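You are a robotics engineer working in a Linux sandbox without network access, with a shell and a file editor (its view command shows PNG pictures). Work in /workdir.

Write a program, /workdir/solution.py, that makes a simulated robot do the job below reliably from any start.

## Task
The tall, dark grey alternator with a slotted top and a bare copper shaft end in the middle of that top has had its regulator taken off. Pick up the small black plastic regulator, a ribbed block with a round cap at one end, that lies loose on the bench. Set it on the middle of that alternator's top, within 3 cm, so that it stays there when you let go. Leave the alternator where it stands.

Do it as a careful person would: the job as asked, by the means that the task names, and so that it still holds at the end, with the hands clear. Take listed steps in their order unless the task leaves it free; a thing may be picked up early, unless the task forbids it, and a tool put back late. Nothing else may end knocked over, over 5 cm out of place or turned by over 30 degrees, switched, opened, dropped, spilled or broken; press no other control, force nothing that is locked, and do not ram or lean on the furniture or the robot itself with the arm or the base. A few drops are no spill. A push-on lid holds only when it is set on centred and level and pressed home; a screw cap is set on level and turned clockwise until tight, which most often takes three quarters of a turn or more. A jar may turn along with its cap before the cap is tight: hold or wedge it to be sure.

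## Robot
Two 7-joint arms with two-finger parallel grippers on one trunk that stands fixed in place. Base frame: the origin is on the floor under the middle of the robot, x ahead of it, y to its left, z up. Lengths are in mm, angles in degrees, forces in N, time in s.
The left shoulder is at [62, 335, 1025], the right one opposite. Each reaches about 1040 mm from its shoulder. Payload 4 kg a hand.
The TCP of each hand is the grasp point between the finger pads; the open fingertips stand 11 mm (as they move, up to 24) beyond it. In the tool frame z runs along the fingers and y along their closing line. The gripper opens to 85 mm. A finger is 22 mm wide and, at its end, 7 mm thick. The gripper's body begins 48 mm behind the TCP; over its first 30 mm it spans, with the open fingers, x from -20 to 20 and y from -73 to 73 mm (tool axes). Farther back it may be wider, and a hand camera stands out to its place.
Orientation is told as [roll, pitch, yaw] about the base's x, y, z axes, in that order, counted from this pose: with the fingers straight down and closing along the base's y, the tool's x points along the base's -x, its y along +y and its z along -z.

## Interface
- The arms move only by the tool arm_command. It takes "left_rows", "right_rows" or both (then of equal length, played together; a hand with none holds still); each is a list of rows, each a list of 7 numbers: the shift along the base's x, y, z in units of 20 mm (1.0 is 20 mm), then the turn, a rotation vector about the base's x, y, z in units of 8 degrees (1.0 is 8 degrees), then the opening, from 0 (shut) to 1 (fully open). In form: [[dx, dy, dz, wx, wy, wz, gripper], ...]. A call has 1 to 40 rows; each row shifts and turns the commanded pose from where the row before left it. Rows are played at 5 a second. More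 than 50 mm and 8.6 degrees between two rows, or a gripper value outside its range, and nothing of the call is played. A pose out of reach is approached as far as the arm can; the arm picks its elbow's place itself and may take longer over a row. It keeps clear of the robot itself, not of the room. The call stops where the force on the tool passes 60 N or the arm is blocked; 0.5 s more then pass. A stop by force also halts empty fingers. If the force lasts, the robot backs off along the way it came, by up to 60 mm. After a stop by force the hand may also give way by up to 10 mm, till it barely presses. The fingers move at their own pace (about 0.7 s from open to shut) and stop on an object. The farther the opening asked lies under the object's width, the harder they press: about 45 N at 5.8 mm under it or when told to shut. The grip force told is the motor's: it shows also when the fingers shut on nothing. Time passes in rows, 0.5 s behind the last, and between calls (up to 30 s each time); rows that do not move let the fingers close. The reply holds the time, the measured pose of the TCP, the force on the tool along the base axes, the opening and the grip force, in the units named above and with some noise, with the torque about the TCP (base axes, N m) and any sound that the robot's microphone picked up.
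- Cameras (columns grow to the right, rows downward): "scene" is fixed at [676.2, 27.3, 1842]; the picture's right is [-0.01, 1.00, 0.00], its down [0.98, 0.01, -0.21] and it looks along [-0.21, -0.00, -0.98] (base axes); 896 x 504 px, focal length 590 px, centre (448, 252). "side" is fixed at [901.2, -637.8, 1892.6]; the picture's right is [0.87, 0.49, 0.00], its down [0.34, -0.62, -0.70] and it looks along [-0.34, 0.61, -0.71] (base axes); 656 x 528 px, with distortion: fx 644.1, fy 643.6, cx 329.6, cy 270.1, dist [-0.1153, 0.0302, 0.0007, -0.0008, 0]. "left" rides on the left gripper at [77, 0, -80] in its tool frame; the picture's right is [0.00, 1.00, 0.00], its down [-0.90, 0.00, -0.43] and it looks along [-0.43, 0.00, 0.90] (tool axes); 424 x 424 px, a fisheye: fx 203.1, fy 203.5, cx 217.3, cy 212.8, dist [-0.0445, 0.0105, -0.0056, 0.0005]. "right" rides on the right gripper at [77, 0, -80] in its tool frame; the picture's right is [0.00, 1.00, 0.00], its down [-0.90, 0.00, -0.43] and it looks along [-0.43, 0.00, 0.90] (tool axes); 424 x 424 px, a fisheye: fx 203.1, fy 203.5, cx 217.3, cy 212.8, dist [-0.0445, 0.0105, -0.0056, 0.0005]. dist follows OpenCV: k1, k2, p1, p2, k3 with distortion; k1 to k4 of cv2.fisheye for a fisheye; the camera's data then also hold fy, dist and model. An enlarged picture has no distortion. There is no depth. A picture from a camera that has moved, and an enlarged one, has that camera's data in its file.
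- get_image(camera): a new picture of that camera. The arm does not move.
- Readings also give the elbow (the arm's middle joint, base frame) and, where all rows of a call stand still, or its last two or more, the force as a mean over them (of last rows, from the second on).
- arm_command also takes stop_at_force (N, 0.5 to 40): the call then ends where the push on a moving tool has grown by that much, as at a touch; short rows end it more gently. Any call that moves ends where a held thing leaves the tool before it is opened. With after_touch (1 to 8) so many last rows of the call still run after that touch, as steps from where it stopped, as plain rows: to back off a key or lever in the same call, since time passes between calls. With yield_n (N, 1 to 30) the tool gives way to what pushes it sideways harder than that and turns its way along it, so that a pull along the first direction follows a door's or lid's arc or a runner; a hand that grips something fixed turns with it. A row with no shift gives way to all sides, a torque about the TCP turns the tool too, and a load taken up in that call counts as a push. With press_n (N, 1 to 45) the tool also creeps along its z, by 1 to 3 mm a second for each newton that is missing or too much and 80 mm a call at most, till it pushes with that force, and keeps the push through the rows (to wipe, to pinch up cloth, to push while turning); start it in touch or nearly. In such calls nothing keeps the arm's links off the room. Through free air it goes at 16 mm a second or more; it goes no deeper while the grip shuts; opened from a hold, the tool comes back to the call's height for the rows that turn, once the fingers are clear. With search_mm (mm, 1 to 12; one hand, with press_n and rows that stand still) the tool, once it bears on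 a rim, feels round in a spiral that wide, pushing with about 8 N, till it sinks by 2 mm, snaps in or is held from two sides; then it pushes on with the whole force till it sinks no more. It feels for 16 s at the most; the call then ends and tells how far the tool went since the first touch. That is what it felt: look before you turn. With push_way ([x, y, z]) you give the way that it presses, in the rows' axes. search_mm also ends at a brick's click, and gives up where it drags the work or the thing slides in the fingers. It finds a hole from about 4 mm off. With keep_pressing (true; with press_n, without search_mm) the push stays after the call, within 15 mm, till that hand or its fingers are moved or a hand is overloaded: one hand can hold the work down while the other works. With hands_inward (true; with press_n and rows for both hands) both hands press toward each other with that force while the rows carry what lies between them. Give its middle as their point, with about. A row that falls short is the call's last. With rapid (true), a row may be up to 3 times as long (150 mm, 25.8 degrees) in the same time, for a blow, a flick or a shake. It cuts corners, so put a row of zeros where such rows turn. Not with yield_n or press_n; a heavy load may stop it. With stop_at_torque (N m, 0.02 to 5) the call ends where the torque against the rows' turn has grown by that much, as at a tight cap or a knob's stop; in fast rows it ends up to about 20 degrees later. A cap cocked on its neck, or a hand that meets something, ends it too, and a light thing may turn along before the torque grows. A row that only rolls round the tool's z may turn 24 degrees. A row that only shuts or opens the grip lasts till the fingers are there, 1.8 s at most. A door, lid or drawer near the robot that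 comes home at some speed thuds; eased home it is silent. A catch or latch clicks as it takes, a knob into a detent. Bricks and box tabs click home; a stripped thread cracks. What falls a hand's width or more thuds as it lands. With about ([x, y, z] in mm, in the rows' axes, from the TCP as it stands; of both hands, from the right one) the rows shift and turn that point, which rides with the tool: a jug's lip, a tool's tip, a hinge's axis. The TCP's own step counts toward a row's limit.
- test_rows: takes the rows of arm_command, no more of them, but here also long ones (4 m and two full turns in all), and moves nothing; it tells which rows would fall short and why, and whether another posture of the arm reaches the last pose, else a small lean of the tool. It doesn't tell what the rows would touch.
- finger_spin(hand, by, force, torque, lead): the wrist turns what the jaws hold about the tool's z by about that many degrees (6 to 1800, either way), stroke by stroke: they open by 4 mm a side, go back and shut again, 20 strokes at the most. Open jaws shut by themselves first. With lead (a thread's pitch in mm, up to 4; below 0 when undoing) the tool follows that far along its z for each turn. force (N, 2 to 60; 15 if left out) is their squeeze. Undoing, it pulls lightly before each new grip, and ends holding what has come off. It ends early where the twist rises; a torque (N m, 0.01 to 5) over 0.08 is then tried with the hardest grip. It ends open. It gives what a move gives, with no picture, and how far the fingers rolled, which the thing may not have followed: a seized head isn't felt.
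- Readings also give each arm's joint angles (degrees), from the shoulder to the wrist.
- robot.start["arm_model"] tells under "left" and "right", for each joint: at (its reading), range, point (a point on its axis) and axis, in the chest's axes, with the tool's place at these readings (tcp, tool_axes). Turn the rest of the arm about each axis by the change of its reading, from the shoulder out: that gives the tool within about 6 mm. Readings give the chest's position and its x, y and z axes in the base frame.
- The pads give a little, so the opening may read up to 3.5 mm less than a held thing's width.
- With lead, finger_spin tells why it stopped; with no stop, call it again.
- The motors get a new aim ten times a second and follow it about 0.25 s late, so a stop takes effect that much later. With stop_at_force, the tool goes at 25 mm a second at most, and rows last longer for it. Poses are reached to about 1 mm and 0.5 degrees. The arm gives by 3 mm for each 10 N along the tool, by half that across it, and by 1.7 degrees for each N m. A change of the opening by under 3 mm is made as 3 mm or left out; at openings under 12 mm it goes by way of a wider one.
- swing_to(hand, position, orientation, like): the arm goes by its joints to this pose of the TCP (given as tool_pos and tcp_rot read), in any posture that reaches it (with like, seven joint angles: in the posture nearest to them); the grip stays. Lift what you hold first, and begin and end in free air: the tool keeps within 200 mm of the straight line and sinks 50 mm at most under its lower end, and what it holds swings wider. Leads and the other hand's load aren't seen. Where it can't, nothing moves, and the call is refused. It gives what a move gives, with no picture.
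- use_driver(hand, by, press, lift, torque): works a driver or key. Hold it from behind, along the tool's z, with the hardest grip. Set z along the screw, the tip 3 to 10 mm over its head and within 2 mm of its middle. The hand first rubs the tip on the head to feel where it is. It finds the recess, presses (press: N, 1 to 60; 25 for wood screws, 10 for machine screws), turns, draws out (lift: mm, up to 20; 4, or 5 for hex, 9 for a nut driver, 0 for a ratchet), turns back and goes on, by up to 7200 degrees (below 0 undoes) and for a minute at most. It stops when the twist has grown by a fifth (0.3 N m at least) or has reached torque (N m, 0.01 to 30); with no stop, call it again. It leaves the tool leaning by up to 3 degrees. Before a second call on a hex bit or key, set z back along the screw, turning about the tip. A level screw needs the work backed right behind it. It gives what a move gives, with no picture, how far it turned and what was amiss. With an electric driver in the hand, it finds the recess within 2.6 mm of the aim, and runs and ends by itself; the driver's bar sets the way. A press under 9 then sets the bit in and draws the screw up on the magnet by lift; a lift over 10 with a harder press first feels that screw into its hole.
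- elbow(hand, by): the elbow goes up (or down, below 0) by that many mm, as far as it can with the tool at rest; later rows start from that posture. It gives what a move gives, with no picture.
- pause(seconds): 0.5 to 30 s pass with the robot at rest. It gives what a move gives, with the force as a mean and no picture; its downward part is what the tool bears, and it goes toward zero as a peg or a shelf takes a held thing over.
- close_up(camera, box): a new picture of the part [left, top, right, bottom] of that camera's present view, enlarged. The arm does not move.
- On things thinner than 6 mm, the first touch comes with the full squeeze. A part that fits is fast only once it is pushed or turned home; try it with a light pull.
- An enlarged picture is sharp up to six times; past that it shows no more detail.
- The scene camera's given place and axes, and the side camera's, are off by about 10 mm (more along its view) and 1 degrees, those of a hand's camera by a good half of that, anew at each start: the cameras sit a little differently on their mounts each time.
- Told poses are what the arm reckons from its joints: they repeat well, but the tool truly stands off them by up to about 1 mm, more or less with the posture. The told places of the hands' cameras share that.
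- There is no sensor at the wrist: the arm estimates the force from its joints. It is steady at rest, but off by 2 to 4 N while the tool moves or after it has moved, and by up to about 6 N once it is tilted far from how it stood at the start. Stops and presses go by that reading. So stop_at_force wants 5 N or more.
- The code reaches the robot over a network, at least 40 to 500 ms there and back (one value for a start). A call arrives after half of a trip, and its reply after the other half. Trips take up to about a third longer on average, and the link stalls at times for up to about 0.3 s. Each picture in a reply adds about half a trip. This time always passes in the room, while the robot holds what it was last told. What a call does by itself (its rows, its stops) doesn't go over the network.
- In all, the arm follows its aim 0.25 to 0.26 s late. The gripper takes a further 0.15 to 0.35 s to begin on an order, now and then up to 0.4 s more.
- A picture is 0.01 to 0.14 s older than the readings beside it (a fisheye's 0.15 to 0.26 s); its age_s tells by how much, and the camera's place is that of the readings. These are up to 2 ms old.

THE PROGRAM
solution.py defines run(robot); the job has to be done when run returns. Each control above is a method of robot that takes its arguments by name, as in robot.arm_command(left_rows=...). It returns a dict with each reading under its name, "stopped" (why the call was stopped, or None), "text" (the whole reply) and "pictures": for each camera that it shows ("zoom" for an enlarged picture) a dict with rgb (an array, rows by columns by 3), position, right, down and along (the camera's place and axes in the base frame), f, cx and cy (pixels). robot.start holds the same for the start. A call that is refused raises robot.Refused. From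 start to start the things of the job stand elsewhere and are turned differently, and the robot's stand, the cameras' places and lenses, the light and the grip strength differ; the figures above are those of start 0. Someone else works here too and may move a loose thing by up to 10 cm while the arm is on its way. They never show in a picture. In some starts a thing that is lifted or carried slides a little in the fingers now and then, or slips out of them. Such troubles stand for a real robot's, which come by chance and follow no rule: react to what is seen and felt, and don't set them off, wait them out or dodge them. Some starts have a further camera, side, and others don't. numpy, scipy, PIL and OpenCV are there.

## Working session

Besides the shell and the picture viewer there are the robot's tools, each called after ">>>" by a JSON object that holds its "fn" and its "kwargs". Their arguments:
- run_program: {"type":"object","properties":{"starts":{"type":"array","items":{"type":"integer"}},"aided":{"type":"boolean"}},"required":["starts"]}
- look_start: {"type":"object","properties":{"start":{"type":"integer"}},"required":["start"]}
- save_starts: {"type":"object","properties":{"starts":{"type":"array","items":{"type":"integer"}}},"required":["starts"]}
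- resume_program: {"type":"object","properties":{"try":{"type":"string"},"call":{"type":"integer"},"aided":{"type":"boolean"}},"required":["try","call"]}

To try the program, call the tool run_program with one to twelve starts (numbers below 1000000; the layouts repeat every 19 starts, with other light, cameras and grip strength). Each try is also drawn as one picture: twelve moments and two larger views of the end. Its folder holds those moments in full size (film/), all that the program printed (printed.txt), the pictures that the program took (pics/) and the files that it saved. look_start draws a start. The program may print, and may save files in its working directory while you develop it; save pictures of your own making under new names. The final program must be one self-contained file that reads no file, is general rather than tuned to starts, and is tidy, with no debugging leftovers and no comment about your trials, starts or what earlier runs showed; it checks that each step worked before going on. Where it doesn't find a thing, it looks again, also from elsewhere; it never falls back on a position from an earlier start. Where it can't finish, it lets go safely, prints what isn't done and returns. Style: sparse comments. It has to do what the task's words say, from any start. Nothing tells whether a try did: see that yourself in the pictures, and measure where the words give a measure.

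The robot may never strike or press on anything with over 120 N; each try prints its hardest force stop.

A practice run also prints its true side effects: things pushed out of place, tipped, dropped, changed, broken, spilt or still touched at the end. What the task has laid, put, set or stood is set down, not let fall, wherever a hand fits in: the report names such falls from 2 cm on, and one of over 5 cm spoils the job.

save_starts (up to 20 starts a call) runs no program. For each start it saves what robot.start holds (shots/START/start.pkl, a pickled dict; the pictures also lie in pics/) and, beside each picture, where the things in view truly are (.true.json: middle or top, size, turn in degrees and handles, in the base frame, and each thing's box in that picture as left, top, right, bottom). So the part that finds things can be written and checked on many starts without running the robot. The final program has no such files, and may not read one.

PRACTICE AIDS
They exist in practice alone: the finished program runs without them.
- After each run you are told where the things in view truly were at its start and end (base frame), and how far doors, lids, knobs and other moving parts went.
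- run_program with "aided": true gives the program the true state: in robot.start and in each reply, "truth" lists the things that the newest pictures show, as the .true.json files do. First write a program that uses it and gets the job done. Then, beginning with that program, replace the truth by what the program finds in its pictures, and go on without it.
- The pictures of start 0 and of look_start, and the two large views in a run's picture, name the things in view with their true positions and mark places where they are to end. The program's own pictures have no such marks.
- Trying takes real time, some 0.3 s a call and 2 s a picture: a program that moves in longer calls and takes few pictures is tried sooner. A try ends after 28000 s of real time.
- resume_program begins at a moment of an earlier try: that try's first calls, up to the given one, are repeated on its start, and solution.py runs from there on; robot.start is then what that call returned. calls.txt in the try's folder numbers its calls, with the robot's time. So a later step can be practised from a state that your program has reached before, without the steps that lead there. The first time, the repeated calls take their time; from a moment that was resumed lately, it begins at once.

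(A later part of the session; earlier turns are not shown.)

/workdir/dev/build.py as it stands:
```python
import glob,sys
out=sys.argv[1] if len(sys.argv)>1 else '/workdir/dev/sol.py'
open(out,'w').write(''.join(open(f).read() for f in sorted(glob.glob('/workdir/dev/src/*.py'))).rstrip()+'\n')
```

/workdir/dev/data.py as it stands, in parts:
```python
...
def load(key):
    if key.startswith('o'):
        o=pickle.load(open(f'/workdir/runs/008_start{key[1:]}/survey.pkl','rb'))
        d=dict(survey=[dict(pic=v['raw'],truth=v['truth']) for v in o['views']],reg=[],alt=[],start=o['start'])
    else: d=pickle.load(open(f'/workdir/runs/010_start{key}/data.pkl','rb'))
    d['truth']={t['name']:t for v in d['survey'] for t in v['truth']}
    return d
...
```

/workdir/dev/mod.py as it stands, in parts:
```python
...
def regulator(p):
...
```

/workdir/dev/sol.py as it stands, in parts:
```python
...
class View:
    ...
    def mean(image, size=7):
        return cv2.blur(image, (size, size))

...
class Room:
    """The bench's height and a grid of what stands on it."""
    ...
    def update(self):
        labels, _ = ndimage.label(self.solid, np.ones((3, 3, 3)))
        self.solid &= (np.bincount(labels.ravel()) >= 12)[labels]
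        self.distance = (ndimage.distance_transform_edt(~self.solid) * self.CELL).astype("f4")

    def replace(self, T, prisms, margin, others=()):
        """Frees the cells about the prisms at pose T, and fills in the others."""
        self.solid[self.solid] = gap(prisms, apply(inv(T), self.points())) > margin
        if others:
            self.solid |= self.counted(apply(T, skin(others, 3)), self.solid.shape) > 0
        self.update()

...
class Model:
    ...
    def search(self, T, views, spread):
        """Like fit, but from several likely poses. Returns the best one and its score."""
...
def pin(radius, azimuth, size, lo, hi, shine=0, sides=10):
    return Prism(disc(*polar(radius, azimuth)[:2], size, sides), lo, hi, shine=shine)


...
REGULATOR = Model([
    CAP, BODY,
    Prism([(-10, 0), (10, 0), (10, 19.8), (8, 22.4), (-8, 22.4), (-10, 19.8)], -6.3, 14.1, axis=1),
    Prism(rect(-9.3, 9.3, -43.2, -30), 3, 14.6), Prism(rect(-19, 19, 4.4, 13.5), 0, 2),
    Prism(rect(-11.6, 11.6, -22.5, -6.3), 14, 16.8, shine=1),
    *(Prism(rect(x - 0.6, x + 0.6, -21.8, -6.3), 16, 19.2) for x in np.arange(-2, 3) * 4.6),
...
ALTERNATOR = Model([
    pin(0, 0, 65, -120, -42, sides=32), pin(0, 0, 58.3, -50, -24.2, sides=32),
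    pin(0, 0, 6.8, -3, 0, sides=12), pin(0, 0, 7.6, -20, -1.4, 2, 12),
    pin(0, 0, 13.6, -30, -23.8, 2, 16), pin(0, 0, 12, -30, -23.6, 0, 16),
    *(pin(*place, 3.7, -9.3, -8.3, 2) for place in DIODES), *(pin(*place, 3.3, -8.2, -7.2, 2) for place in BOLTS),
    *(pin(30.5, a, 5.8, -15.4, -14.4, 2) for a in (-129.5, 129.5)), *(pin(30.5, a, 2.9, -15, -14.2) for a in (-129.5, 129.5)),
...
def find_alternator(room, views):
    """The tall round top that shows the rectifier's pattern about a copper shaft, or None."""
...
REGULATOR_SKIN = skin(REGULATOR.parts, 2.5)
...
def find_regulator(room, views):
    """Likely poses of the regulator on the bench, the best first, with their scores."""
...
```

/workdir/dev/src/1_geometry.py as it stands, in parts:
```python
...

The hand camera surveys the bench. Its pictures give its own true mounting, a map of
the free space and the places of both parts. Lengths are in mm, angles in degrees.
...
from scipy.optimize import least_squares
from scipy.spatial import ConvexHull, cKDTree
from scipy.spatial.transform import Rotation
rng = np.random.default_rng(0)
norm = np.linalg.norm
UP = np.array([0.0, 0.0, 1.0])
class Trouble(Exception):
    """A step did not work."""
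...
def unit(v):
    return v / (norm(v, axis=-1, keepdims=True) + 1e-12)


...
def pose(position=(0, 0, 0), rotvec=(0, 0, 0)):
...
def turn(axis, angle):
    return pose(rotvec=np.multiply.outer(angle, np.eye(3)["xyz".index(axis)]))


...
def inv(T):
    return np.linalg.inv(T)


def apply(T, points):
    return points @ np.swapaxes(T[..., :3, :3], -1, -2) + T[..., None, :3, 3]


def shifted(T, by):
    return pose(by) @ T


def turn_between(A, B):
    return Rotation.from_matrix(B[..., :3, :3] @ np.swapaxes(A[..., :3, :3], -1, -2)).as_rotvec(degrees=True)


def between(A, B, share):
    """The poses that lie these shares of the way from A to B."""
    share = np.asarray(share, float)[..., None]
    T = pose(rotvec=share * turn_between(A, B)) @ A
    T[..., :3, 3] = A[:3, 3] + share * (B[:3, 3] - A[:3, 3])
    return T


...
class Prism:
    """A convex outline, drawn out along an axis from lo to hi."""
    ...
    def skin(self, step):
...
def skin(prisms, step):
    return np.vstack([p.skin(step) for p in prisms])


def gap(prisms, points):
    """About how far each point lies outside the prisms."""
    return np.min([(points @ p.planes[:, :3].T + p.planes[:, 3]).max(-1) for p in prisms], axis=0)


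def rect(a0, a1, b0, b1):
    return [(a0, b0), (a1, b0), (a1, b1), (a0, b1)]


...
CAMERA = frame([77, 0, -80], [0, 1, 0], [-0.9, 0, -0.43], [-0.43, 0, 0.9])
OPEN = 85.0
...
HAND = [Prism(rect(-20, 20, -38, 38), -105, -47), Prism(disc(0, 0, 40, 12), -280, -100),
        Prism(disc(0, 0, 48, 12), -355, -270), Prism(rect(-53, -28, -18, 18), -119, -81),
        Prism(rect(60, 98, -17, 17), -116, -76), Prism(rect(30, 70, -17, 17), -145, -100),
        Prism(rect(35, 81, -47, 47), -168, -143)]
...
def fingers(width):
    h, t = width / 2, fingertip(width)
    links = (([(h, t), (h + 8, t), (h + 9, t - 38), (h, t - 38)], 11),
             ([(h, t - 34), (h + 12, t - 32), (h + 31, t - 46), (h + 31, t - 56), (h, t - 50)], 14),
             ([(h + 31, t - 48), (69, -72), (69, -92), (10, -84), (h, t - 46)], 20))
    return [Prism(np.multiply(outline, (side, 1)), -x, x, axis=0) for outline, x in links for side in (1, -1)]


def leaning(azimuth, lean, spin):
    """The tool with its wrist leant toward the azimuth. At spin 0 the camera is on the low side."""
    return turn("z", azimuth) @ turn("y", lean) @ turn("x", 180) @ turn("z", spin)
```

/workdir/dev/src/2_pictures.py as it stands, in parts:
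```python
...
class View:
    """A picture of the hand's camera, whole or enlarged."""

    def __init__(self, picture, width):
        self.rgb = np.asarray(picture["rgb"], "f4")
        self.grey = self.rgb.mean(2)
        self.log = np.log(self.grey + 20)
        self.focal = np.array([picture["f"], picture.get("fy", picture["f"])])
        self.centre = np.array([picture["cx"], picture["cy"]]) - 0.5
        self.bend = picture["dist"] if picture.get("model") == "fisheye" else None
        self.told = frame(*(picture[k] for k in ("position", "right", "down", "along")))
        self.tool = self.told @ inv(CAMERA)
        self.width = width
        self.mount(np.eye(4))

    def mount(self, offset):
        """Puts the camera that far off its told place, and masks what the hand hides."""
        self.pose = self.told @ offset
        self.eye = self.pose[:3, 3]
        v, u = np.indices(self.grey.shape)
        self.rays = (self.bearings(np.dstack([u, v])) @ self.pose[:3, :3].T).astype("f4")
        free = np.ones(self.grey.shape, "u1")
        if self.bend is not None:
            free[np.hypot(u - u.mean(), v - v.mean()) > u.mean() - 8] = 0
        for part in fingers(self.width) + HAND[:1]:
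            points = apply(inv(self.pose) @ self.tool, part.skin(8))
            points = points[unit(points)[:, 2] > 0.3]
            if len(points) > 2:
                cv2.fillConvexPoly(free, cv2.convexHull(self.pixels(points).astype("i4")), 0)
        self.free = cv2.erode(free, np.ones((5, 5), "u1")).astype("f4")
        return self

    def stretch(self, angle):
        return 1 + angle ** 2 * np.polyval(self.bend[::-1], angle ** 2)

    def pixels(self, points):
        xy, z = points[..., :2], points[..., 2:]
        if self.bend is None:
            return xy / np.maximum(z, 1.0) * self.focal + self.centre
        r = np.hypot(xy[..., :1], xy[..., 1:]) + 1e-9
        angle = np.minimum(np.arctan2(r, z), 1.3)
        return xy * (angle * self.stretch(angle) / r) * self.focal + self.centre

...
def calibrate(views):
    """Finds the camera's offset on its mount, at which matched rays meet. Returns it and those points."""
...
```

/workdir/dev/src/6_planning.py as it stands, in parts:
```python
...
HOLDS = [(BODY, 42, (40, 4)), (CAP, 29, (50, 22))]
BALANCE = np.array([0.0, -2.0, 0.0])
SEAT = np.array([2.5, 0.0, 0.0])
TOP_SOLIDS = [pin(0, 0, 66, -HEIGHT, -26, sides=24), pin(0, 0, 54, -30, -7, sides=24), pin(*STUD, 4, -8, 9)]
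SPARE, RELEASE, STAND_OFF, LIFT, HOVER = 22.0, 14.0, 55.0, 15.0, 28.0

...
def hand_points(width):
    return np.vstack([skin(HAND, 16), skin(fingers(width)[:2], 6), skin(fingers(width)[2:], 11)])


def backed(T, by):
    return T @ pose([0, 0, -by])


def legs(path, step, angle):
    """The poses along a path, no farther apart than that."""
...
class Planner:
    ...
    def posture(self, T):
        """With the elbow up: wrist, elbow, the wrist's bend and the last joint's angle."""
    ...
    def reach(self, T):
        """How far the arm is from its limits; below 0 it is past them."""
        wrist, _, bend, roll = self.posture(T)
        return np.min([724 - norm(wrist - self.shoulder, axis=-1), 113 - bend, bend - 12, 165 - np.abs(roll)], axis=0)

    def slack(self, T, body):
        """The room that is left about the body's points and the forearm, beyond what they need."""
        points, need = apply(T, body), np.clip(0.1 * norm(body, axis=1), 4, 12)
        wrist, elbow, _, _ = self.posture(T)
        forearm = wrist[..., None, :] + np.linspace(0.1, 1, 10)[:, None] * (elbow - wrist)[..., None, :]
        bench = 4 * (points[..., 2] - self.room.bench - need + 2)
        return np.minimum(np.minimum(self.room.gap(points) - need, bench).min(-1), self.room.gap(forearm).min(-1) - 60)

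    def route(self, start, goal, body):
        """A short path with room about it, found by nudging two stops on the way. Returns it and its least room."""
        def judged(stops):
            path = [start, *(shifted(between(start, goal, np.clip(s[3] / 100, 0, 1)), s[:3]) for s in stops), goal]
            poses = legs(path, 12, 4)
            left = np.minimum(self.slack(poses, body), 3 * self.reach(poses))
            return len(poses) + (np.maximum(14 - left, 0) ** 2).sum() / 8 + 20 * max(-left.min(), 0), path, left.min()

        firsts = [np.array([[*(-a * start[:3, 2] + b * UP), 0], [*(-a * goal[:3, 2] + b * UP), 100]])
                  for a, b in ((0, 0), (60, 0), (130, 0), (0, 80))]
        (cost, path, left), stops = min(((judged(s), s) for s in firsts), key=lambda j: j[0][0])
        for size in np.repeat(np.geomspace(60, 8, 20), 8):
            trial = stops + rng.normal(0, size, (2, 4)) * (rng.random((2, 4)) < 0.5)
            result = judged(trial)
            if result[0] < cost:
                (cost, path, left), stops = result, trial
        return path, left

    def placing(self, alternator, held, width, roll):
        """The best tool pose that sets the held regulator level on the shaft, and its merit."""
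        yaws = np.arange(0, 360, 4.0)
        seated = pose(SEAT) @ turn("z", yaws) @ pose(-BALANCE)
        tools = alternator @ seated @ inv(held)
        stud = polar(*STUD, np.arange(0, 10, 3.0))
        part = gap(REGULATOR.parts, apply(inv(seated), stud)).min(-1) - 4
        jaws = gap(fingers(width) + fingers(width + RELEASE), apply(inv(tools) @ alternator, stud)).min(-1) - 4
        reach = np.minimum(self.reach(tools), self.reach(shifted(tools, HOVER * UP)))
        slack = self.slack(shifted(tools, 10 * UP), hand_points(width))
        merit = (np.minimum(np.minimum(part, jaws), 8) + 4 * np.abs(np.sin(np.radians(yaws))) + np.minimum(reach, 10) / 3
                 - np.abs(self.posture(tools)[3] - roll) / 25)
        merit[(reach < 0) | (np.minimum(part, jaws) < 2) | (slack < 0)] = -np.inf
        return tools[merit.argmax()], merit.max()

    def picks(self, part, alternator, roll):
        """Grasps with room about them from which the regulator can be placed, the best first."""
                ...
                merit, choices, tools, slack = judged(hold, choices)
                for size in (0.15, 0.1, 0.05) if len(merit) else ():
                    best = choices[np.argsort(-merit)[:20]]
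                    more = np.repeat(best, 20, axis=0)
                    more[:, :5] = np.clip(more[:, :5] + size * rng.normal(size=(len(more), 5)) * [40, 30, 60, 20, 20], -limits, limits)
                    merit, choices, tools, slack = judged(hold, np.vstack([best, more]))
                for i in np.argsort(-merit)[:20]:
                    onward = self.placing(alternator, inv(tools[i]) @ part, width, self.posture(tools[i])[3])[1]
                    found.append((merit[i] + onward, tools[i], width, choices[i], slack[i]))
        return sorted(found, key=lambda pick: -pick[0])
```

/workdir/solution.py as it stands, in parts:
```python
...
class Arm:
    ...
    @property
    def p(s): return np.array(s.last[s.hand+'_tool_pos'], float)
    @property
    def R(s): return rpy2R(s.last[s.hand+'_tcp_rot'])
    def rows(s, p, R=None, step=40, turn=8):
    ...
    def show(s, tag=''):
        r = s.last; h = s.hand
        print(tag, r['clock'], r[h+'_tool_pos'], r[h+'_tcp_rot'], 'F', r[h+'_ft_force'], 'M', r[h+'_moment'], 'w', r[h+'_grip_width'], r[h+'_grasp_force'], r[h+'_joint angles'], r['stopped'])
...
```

```bash
cd /workdir; python3 - <<'E'
p='dev/src/1_geometry.py'
s=open(p).read()
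s=s.replace("from scipy.spatial import ConvexHull, cKDTree","from scipy.spatial import ConvexHull")
open(p,'w').write(s)

p='dev/src/2_pictures.py'
s=open(p).read()
s=s.replace('''    def __init__(self, picture, width):
''','''    def __init__(self, picture, width, held=None, offset=np.eye(4)):
''')
s=s.replace('''        self.width = width
        self.mount(np.eye(4))
''','''        self.width, self.held = width, held
        self.mount(offset)
''')
a=s.index('        free = np.ones(self.grey.shape, "u1")'); b=s.index('    def stretch')
s=s[:a]+'''        self.free = np.ones(self.grey.shape, "f4")
        if self.bend is not None:
            self.free[np.hypot(u - u.mean(), v - v.mean()) > u.mean() - 8] = 0
        self.hide(self.tool, fingers(self.width) + HAND[:1])
        if self.held is not None:
            self.hide(self.tool @ self.held, REGULATOR.parts)

    def hide(self, T, prisms):
        for prism in prisms:
            points = apply(inv(self.pose) @ T, prism.skin(8))
            points = points[unit(points)[:, 2] > 0.3]
            if len(points) > 2:
                cv2.fillConvexPoly(self.free, cv2.convexHull(self.pixels(points).astype("i4")), 0)
        self.free = cv2.erode(self.free, np.ones((5, 5), "u1"))

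'''+s[b:]
open(p,'w').write(s)

p='dev/src/6_planning.py'
s=open(p).read()
a=s.index('    def route('); b=s.index('    def placing(')
s=s[:a]+'''    def route(self, start, goal, body, part):
        """A short path with room about it, found by nudging two stops on the way. Returns it and its least room."""
        twist = self.posture(goal)[3] - self.posture(start)[3]
        untwisted = goal @ turn("z", -twist)
        angle = abs(twist) + norm(turn_between(start, untwisted))

        def judged(stops):
            stops = np.vstack([np.zeros(4), np.clip(stops, [-300, -300, -300, 0], [300, 300, 300, 100]), [0, 0, 0, 100]])
            stops[:, :3] += np.outer(stops[:, 3] / 100, goal[:3, 3] - start[:3, 3])
            steps = np.vstack([np.linspace(a, b, int(max(norm(b[:3] - a[:3]) / 12, abs(b[3] - a[3]) * angle / 400)) + 2)[1:]
                               for a, b in zip(stops, stops[1:])])
            path = between(start, untwisted, steps[:, 3] / 100) @ turn("z", steps[:, 3] / 100 * twist)
            path[:, :3, 3] = start[:3, 3] + steps[:, :3]
            left = np.minimum(self.slack(path, body), 3 * self.reach(path))
            if part is not None:
                left = np.minimum(left, gap([OUTLINE], apply(inv(part) @ path, body)).min(-1))
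            return len(path) + (np.maximum(14 - left, 0) ** 2).sum() / 8 + 20 * max(-left.min(), 0), path, left.min()

        firsts = [np.array([[*(-a * start[:3, 2] + b * UP), 0], [*(-a * goal[:3, 2] + b * UP), 100]])
                  for a, b in ((0, 0), (60, 0), (130, 0), (220, 0), (0, 80), (130, 80))]
        (cost, path, left), stops = min(((judged(s), s) for s in firsts), key=lambda j: j[0][0])
        for size in np.repeat(np.geomspace(60, 8, 20), 8):
            trial = stops + rng.normal(0, size, (2, 4)) * (rng.random((2, 4)) < 0.5)
            result = judged(trial)
            if result[0] < cost:
                (cost, path, left), stops = result, trial
        return path, left

'''+s[b:]
s=s.replace('''BALANCE = np''','''OUTLINE = Prism(rect(-30, 30, -43, 43), 0, 28)
BALANCE = np''')
s=s.replace('''                    found.append((merit[i] + onward, tools[i], width, choices[i], slack[i]))
''','''                    if slack[i] > TIGHTEST and np.isfinite(onward):
                        found.append((merit[i] + onward, tools[i], width))
                        break
''')
s=s.replace("SPARE, RELEASE, STAND_OFF, LIFT, HOVER = 22.0, 14.0, 55.0, 15.0, 28.0","SPARE, RELEASE, STAND_OFF, LIFT, HOVER, TIGHTEST = 22.0, 14.0, 55.0, 15.0, 28.0, -9.0")
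open(p,'w').write(s)
E
cat > dev/src/7_job.py <<'E'


# The arm

def tool_pose(reply, hand):
    T = pose(reply[hand + "_tool_pos"])
    T[:3, :3] = Rotation.from_euler("xyz", reply[hand + "_tcp_rot"], degrees=True).as_matrix()
    return T @ turn("y", 180)


def rows(start, path, opening, step):
    poses = np.concatenate([start[None], legs([start, *path], step, 8)])
    shifts, turns = np.diff(poses[:, :3, 3], axis=0), turn_between(poses[:-1], poses[1:])
    return np.c_[shifts / 20, turns / 8, np.full(len(shifts), opening / OPEN)].tolist()


def near(A, B, distance, angle):
    return norm(A[:3, 3] - B[:3, 3]) < distance and norm(turn_between(A, B)) < angle


class Arm:
    """The left arm and its camera."""

    def __init__(self, robot):
        self.robot, self.opening, self.offset = robot, OPEN, np.eye(4)
        self.lens = View(robot.start["pictures"]["left"], OPEN)
        self.shoulder = np.add(robot.start["arm_model"]["left"]["point"][1], robot.start["chest position"])
        self.read(robot.start)

    def read(self, reply):
        self.tool, self.width = tool_pose(reply, "left"), reply["left_grip_width"]

    def play(self, path, step, **guard):
        """Follows the path. Returns whether nothing stopped it."""
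        planned = rows(self.tool, path, self.opening, step)
        for i in range(0, len(planned), 40):
            reply = self.robot.arm_command(left_rows=planned[i:i + 40], **guard)
            self.read(reply)
            if reply["stopped"]:
                return False
        return True

    def move(self, path, force=15):
        if not self.play(path, 20, stop_at_force=force):
            raise Trouble("the hand was stopped on its way")
        if not near(self.tool, path[-1], 3, 2):
            raise Trouble("the hand fell short")

    def reaches(self, path):
        poses = [self.tool, *path[::-1][::len(path) // 40 + 1][::-1]]
        steps = [[*(B[:3, 3] - A[:3, 3]) / 20, *turn_between(A, B) / 8, 1.0] for A, B in zip(poses, poses[1:])]
        return "short" not in self.robot.test_rows(left_rows=np.array(steps).tolist())["text"]

    def wait(self, count=2):
        self.read(self.robot.arm_command(left_rows=[[0.0] * 6 + [self.opening / OPEN]] * count))

    def jaws(self, opening):
        self.opening = min(opening, OPEN)
        self.wait(6)

    def look(self, held):
        self.wait()
        return View(self.robot.get_image(camera="left")["pictures"]["left"], self.width, held, self.offset)

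    def look_at(self, point, radius):
        self.wait()
        point = apply(inv(self.tool @ CAMERA), point[None])[0]
        half, size = min(radius * self.lens.focal[0] / norm(point), 130), self.lens.grey.shape[0]
        u, v = np.clip(self.lens.pixels(point), half, size - half)
        reply = self.robot.close_up(camera="left", box=[int(u - half), int(v - half), int(u + half), int(v + half)])
        return View(reply["pictures"]["zoom"], self.width, None, self.offset)


# The job

# The camera's place and the tool's azimuth, lean and spin.
SURVEY = [(520, -20, 1260, 170, 28, 0), (500, 60, 1240, 185, 33, 0), (520, 160, 1270, 180, 20, 0),
          (530, 260, 1240, 172, 33, 0), (600, 60, 1290, 180, 25, -60), (600, -30, 1290, 160, 25, -100),
          (620, 160, 1320, 180, 12, -140), (650, -40, 1320, 150, 32, -180), (690, 60, 1320, 160, 30, -180),
          (710, 160, 1320, 180, 30, -180), (710, 260, 1320, 200, 28, -200), (610, 260, 1300, 180, 20, -260)]
SURVEY_SHIFTS = [(0, 0, 0), (0, 20, 0), (0, 60, 10), (-20, -40, 10), (10, 110, 10), (-50, 0, 20)]
PARKED = [330, -330, 1200]
ON_BENCH, LOOSE = np.array([4, 4, 1.5, 0.5, 0.5, 6]), np.array([3, 3, 3, 5, 5, 5.0])
SURE = 0.4


def middle(part):
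    return apply(part, 14 * UP[None])[0]


class Job:
    def __init__(self, robot):
        self.arm = Arm(robot)
        self.planner = self.alternator = self.part = self.held = self.grasp = None

    def body(self):
        hand = hand_points(round(self.arm.width))
        return hand if self.held is None else np.vstack([hand, apply(self.held, REGULATOR_SKIN[::6])])

    def travel(self, goal):
        path, left = self.planner.route(self.arm.tool, goal, self.body(), self.part)
        if left < TIGHTEST:
            raise Trouble("there is no free way for the hand")
        self.arm.move(path)

    def survey(self, shift):
        arm, stops, views = self.arm, [], []
        for *place, azimuth, lean, spin in SURVEY:
            stops.append(shifted(leaning(azimuth, lean, spin) @ pose(-CAMERA[:3, 3]), np.add(place, shift)))
        if self.planner:
            self.travel(stops[0])
        if self.held is None:
            arm.opening = OPEN
        for stop in stops:
            if not arm.play([stop], 40):
                raise Trouble("the hand was stopped while looking round")
            views.append(arm.look(self.held))
        arm.offset, points = calibrate(views)
        room = Room(views, points[:, 2])
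        self.planner, self.part = Planner(room, arm.shoulder), None
        self.alternator = find_alternator(room, views)
        if self.alternator is None:
            raise Trouble("the alternator was not found")
        found = find_regulator(room, views) if self.held is None else []
        room.replace(self.alternator, [pin(0, 0, 72, -26, 25, sides=24)], 0, TOP_SOLIDS)
        if self.held is None:
            if not found or found[0][1] < SURE:
                raise Trouble("the regulator was not found")
            self.part = found[0][0]
            room.replace(self.part, REGULATOR.parts, 10)

    def spot(self, spread):
        """Looks for the regulator where it was last. Returns how it has moved."""
        part, score = REGULATOR.search(self.part, [self.arm.look_at(middle(self.part), 65)], spread)
        if score < SURE:
            self.part = None
            raise Trouble("the regulator is no longer where it was")
        change, self.part = part @ inv(self.part), part
        return change

    def approach(self):
        """Brings the open hand before the regulator. Returns the grasp and the width to be held."""
        arm = self.arm
        for _, grasp, width in self.planner.picks(self.part, self.alternator, self.planner.posture(arm.tool)[3]):
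            path, left = self.planner.route(arm.tool, backed(grasp, STAND_OFF), hand_points(width + SPARE), self.part)
            if left > TIGHTEST and arm.reaches([*path, grasp, shifted(grasp, LIFT * UP)]):
                arm.jaws(width + SPARE)
                arm.move(path)
                return grasp, width
        raise Trouble("there is no room to grasp the regulator")

    def pick(self):
        arm = self.arm
        for _ in range(4):
            grasp, width = self.approach()
            seen = self.spot(ON_BENCH) @ grasp
            if near(seen, grasp, 5, 6):
                break
        else:
            raise Trouble("the regulator does not lie still")
        try:
            arm.move([backed(seen, STAND_OFF - 10), seen], 10)
            if not near(self.spot(ON_BENCH) @ seen, seen, 5, 6):
                raise Trouble("the regulator has moved")
            arm.jaws(0)
            if abs(arm.width - width) > 4:
                raise Trouble("the fingers missed the regulator")
        except Trouble:
            arm.jaws(width + SPARE)
            arm.play([backed(arm.tool, STAND_OFF)], 20, stop_at_force=15)
            raise
        self.grasp, self.held, self.part = arm.tool, inv(arm.tool) @ self.part, None
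        arm.move([shifted(arm.tool, LIFT * UP)])

    def measure(self):
        """Looks how the regulator sits in the fingers and where the alternator is under it."""
        arm = self.arm
        view = arm.look_at((middle(arm.tool @ self.held) + self.alternator[:3, 3]) / 2, 80)
        for spread in (LOOSE, 3 * LOOSE):
            part, score = REGULATOR.search(view.tool @ self.held, [view], spread)
            if score > SURE:
                break
        else:
            raise Trouble("the regulator is not seen in the fingers")
        self.held = inv(view.tool) @ part
        view.hide(part, REGULATOR.parts)
        alternator, score = ALTERNATOR.search(self.alternator, [view], np.array([2, 2, 0.7, 0.01, 0.01, 1.5]))
        if score < 0.2:
            raise Trouble("the alternator is no longer where it was")
        self.alternator = alternator

    def seat(self):
        tool, merit = self.planner.placing(self.alternator, self.held, self.arm.width, self.planner.posture(self.arm.tool)[3])
        if not np.isfinite(merit):
            raise Trouble("the regulator cannot be set down as it is held")
        return tool

    def release(self):
        arm = self.arm
        self.part, self.held = arm.tool @ self.held, None
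        arm.jaws(arm.width + RELEASE)
        arm.move([backed(arm.tool, STAND_OFF)])

    def place(self):
        arm = self.arm
        self.travel(shifted(self.seat(), HOVER * UP))
        for _ in range(6):
            self.measure()
            seat = self.seat()
            low = shifted(seat, 12 * UP)
            if near(arm.tool, low, 2.5, 5):
                break
            if not near(arm.tool, shifted(seat, HOVER * UP), HOVER - 10, 12):
                self.travel(shifted(seat, HOVER * UP))
            else:
                arm.move([low], 8)
        else:
            raise Trouble("the regulator does not stay still in the fingers")
        free = arm.play([low, shifted(seat, -8 * UP)], 2, stop_at_force=5)
        if free or abs(arm.tool[2, 3] - seat[2, 3]) > 5:
            arm.move([shifted(arm.tool, HOVER * UP)])
            raise Trouble("the regulator did not come to rest on the shaft")
        self.release()

    def check(self):
        self.spot(LOOSE)
        self.travel(shifted(backed(self.arm.tool, 50), 30 * UP))
        self.spot(LOOSE)
        off = norm((middle(self.part) - self.alternator[:3, 3])[:2])
        if off > 24:
            raise Trouble("the regulator lies off the middle")
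        return off

    def check_hold(self):
        if self.held is not None:
            self.arm.wait(5)
            if self.arm.width < 8:
                self.held = None

    def put_back(self):
        self.travel(shifted(self.grasp, LIFT * UP))
        self.arm.play([self.grasp], 2, stop_at_force=5)
        self.release()


def run(robot):
    right = tool_pose(robot.start, "right")
    robot.arm_command(right_rows=rows(right, [shifted(right, PARKED - right[:3, 3])], OPEN, 40))
    job = Job(robot)
    for shift in SURVEY_SHIFTS:
        try:
            job.survey(shift)
            if job.held is None:
                job.pick()
            job.place()
            print(f"Done: the regulator rests on the alternator, {job.check():.0f} mm from the middle.")
            return
        except (Trouble, robot.Refused) as trouble:
            print(f"Not yet: {trouble}.")
            job.check_hold()
    if job.held is not None:
        job.put_back()
    print("Not done: the regulator is not known to rest on the middle of the alternator.")
E
cat > dev/debug.py <<'E'


# ---- development hooks ----
import pickle, time, traceback
np.set_printoptions(precision=1, suppress=True, linewidth=200)
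LOG = {}
def say(*a):
    print(*a, file=LOG['f'], flush=True)
def brief(T):
    return f"{T[:3,3]} rpy {Rotation.from_matrix(T[:3,:3]).as_euler('xyz', degrees=True)}"
def leanof(T):
    z = -T[:3, 2]
    return f"{T[:3,3]} lean {np.degrees(np.arccos(z[2])):.0f} az {np.degrees(np.arctan2(z[1],z[0]))%360:.0f} {'flip' if T[2,0]>0 else 'low'}"
class Spy:
    def __init__(s, robot):
        s.robot, s.start, s.Refused, s.data = robot, robot.start, robot.Refused, []
        s.truth = {t['name']: t for t in robot.start.get('truth', [])}
    def __getattr__(s, name):
        def call(**k):
            r = getattr(s.robot, name)(**k)
            s.data.append((name, k, r))
            tr = {t['name']: t for t in r.get('truth', [])}
            s.truth.update(tr)
            reg = tr.get('spare regulator')
            reg = f" | reg {reg['centre']} yaw {reg['yaw']} tilt {reg['tilt']}" if reg else ''
            n = len(s.data)
            if name == 'arm_command' and 'left_rows' in k:
                rows_ = np.array(k['left_rows'])
                if np.abs(rows_[:, :6]).max() > 0 or len(rows_) > 2:
                    say(f"#{n} {r['clock']}s {len(rows_)}rows g{k.get('stop_at_force')} {leanof(tool_pose(r,'left'))} q7 {r['left_joint angles'][6]} F{r['left_ft_force']} w{r['left_grip_width']}{reg}", (r['stopped'] or '')[:150], 'REACH' if 'reach' in r['text'] else '', [l for l in r['text'].split('\n') if 'sound' in l or 'hear' in l] or '')
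            elif name == 'test_rows':
                say(f"#{n} test", r['text'][:200])
            elif name == 'close_up':
                say(f"#{n} zoom{reg}")
            return r
        return call
def traced(owner, name, show):
    space = globals() if owner is None else None
    f = space[name] if space else getattr(owner, name)
    def g(*a, **k):
        t = time.process_time()
        out = f(*a, **k)
        text = show(out, *a)
        if text is not None:
            say(f"   {name} ({time.process_time()-t:.1f}s) {text}")
        return out
    space.__setitem__(name, g) if space else setattr(owner, name, g)
def _search(o, m, T, views, spread):
    if views[0].bend is not None: return None
    LOG['looks'].append((len(LOG['spy'].data), m is REGULATOR, T, o, views[0].width, inv(views[0].told) @ views[0].pose))
    if m is REGULATOR:
        return f"reg score {o[1]:.2f} mid {middle(o[0])} {brief(o[0]).split(']',1)[1]} moved {middle(o[0])-middle(T)}"
    return f"alt score {o[1]:.2f} {brief(o[0])}"
traced(Model, 'search', _search)
traced(None, 'calibrate', lambda o, v: brief(o[0]))
traced(None, 'find_alternator', lambda o, r, v: f"bench {r.bench:.1f} " + ('none' if o is None else brief(o)) + f" true {LOG['spy'].truth.get('dirty alternator', {}).get('centre')}")
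traced(None, 'find_regulator', lambda o, *a: ' ; '.join(f"{s:.2f} {middle(T)} {brief(T).split(']',1)[1]}" for T, s in o[:3]))
traced(Planner, 'picks', lambda o, P, *a: ''.join(f"\n      m{p[0]:.0f} w{p[2]} {leanof(p[1])} roll {P.posture(p[1])[3]:.0f} slack {P.slack(p[1], hand_points(p[2]+SPARE)):.1f}" for p in o))
traced(Planner, 'route', lambda o, *a: f"{len(o[0])} poses left {o[1]:.1f}")
traced(Job, 'seat', lambda o, *a: leanof(o))
_run = run
def run(robot):
    LOG.update(f=open('log.txt', 'w'), spy=Spy(robot), looks=[])
    try:
        _run(LOG['spy'])
    finally:
        pickle.dump(dict(start=robot.start, calls=LOG['spy'].data, looks=LOG['looks']), open('data.pkl', 'wb'))
E
cat > dev/mk.sh <<'E'
cd /workdir; python3 dev/build.py solution.py; [ "$1" = clean ] || cat dev/debug.py >> solution.py; python3 -c "import ast;ast.parse(open('/workdir/solution.py').read())"
E
sh dev/mk.sh; python3 - <<'E'
import pickle,sys
sys.path.insert(0,'/workdir')
import solution as S, numpy as np
st=pickle.load(open('/workdir/shots/0/start.pkl','rb'))
print([k for k in st]); 
class R: start=st
a=S.Arm(R); print(a.shoulder,a.tool)
P=S.Planner(None,a.shoulder); print(P.posture(a.tool)[2:],P.posture(a.tool@S.turn('z',-30))[2:], st['left_joint angles'])
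E
```

```text
['stopped', 'text', 'clock', 'left_tool_pos', 'left_tcp_rot', 'left_ft_force', 'left_moment', 'left_grip_width', 'left_grasp_force', 'left_joint angles', 'left_elbow', 'right_tool_pos', 'right_tcp_rot', 'right_ft_force', 'right_moment', 'right_grip_width', 'right_grasp_force', 'right_joint angles', 'right_elbow', 'chest position', 'chest axes', 'pictures', 'arm_model']
[  62.   335.1 1024.8] [[  -1.     0.     0.   321.4]
 [   0.     1.     0.   194.2]
 [  -0.     0.    -1.  1250.2]
 [   0.     0.     0.     1. ]]
(np.float64(111.32719269034), np.float64(151.70080116542997)) (np.float64(111.32719269034), np.float64(121.70080116542997)) [24.5, 0.3, -2.8, 68.5, 0.1, 111.2, 153.0]
```

>>> {"fn": "run_program", "kwargs": {"starts": [1,8], "aided": true}}

```text
start 1: the program ran to its end; ended at 129 s after 61 calls; force stops 0; side effects: none; picture: runs/013_start1/film.png
truly, at the start (base frame, mm): spare regulator middle [702.0, 91.0, 894.0], turned -86.0 degrees; dirty alternator middle [675.0, -58.0, 956.0], turned -78.0 degrees; black test probe middle [619.0, -11.0, 885.0], turned -26.0 degrees; red test probe middle [584.0, 51.0, 885.0], turned -22.0 degrees; hand impact driver middle [659.0, -314.0, 895.0], turned -75.0 degrees
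truly, at the end (base frame, mm): spare regulator middle [682.0, -58.0, 1037.0], turned -81.0 degrees; dirty alternator middle [675.0, -58.0, 956.0], turned -78.0 degrees; cordless impact wrench middle [819.0, 43.0, 1013.0], turned 105.0 degrees; black test probe middle [619.0, -11.0, 885.0], turned -26.0 degrees; wrench socket middle [787.0, 163.0, 1070.0], turned to 0.0 degrees (shut 0.0, open 360.0); red test probe middle [584.0, 51.0, 885.0], turned -22.0 degrees; vented cover middle [789.0, -105.0, 891.0], turned -82.0 degrees; small nut middle [804.0, -40.0, 882.0], turned -90.0 degrees; battery release button middle [811.0, 74.0, 914.0], slid to -0.0 (shut 0.0, open 2.0); wrench battery middle [824.0, 26.0, 901.0], turned 105.0 degrees; red test lead middle [551.0, 85.0, 831.0]; multimeter dial middle [703.0, 212.0, 915.0], turned to 0.0 degrees (shut -100.0, open 100.0); black test lead middle [551.0, 54.0, 806.0]; hand impact driver middle [659.0, -314.0, 895.0], turned -75.0 degrees; digital multimeter middle [712.0, 213.0, 901.0], turned -86.0 degrees; yellow hold button middle [728.0, 234.0, 912.0], slid to -0.0 (shut 0.0, open 2.0)
truly, parts that move: wrench trigger slides from 0 (shut) to 7 (open) mm: -0 at the start, -0 to -0 on the way, -0 at the end; wrench socket turns from 0 (shut) to 360 (open) degrees: 0 at the start, 0 to 0 on the way, 0 at the end; battery release button slides from 0 (shut) to 2 (open) mm: -0 at the start, -0 to -0 on the way, -0 at the end; multimeter dial turns from -100 (shut) to 100 (open) degrees: 0 at the start, 0 to 0 on the way, 0 at the end; yellow hold button slides from 0 (shut) to 2 (open) mm: -0 at the start, -0 to -0 on the way, -0 at the end; red spray button slides from 0 (shut) to 2 (open) mm: -0 at the start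, -0 to -0 on the way, -0 at the end; red tin lid turns from 0 (shut) to 180 (open) degrees: 180 at the start, 180 to 180 on the way, 180 at the end; wrench direction switch slides from -3 (shut) to 3 (open) mm: -3 at the start, -3 to -3 on the way, -3 at the end
Done: the regulator rests on the alternator, 6 mm from the middle.

start 8: the program ran to its end; ended at 379 s after 164 calls; force stops 0; side effects: regulator spare tipped; regulator spare was dropped, not set down; spare regulator was let fall 6 cm into its place; picture: runs/013_start8/film.png
truly, at the start (base frame, mm): spare regulator middle [661.0, 76.0, 894.0], turned -86.0 degrees; dirty alternator middle [625.0, -108.0, 956.0], turned -78.0 degrees; red test probe middle [534.0, 1.0, 885.0], turned -22.0 degrees; cross bit middle [563.0, 260.0, 890.0], turned -103.0 degrees; cross bit middle [563.0, 274.0, 890.0], turned -105.0 degrees; red tool tin middle [571.0, 263.0, 892.0], turned -19.0 degrees; red test lead middle [501.0, 35.0, 831.0]; wrench socket middle [737.0, 113.0, 1070.0], turned to 0.0 degrees (shut 0.0, open 360.0); flat bit middle [602.0, 246.0, 890.0], turned -113.0 degrees; multimeter dial middle [653.0, 162.0, 915.0], turned to 0.0 degrees (shut -100.0, open 100.0); flat bit middle [601.0, 257.0, 890.0], turned -117.0 degrees; black test probe middle [569.0, -61.0, 885.0], turned -26.0 degrees; red tin lid middle [591.0, 319.0, 892.0], turned to 180.0 degrees (shut 0.0, open 180.0); black test lead middle [501.0, 4.0, 806.0]; digital multimeter middle [662.0, 163.0, 901.0], turned -86.0 degrees; yellow hold button middle [678.0, 184.0, 912.0], slid to -0.0 (shut 0.0, open 2.0)
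truly, at the end (base frame, mm): spare regulator middle [745.0, 54.0, 890.0], turned 134.0 degrees; dirty alternator middle [625.0, -108.0, 956.0], turned -78.0 degrees; wrench socket middle [737.0, 113.0, 1070.0], turned to 0.0 degrees (shut 0.0, open 360.0); red spray button middle [727.0, 334.0, 1079.0], slid to -0.0 (shut 0.0, open 2.0); multimeter dial middle [653.0, 162.0, 915.0], turned to 0.0 degrees (shut -100.0, open 100.0); cordless impact wrench middle [769.0, -7.0, 1013.0], turned 105.0 degrees; yellow hold button middle [678.0, 184.0, 912.0], slid to -0.0 (shut 0.0, open 2.0); penetrating oil can middle [746.0, 323.0, 974.0], turned -111.0 degrees; digital multimeter middle [662.0, 163.0, 901.0], turned -86.0 degrees; flat bit middle [602.0, 246.0, 890.0], turned -113.0 degrees; cross bit middle [563.0, 260.0, 890.0], turned -103.0 degrees; flat bit middle [601.0, 257.0, 890.0], turned -117.0 degrees; red tool tin middle [571.0, 263.0, 892.0], turned -19.0 degrees; cross bit middle [563.0, 274.0, 890.0], turned -105.0 degrees; red tin lid middle [591.0, 319.0, 892.0], turned to 180.0 degrees (shut 0.0, open 180.0); short brown hose middle [691.0, 337.0, 886.0]
truly, parts that move: wrench socket turns from 0 (shut) to 360 (open) degrees: 0 at the start, 0 to 0 on the way, 0 at the end; multimeter dial turns from -100 (shut) to 100 (open) degrees: 0 at the start, 0 to 0 on the way, 0 at the end; red tin lid turns from 0 (shut) to 180 (open) degrees: 180 at the start, 180 to 180 on the way, 180 at the end; yellow hold button slides from 0 (shut) to 2 (open) mm: -0 at the start, -0 to -0 on the way, -0 at the end; wrench trigger slides from 0 (shut) to 7 (open) mm: -0 at the start, -0 to -0 on the way, -0 at the end; battery release button slides from 0 (shut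) to 2 (open) mm: -0 at the start, -0 to -0 on the way, -0 at the end; red spray button slides from 0 (shut) to 2 (open) mm: -0 at the start, -0 to -0 on the way, -0 at the end
Not yet: the hand was stopped on its way.
Not yet: the hand fell short.
Not yet: the regulator was not found.
Not yet: there is no free way for the hand.
Not yet: the regulator was not found.
Not yet: the regulator was not found.
Not done: the regulator is not known to rest on the middle of the alternator.
```

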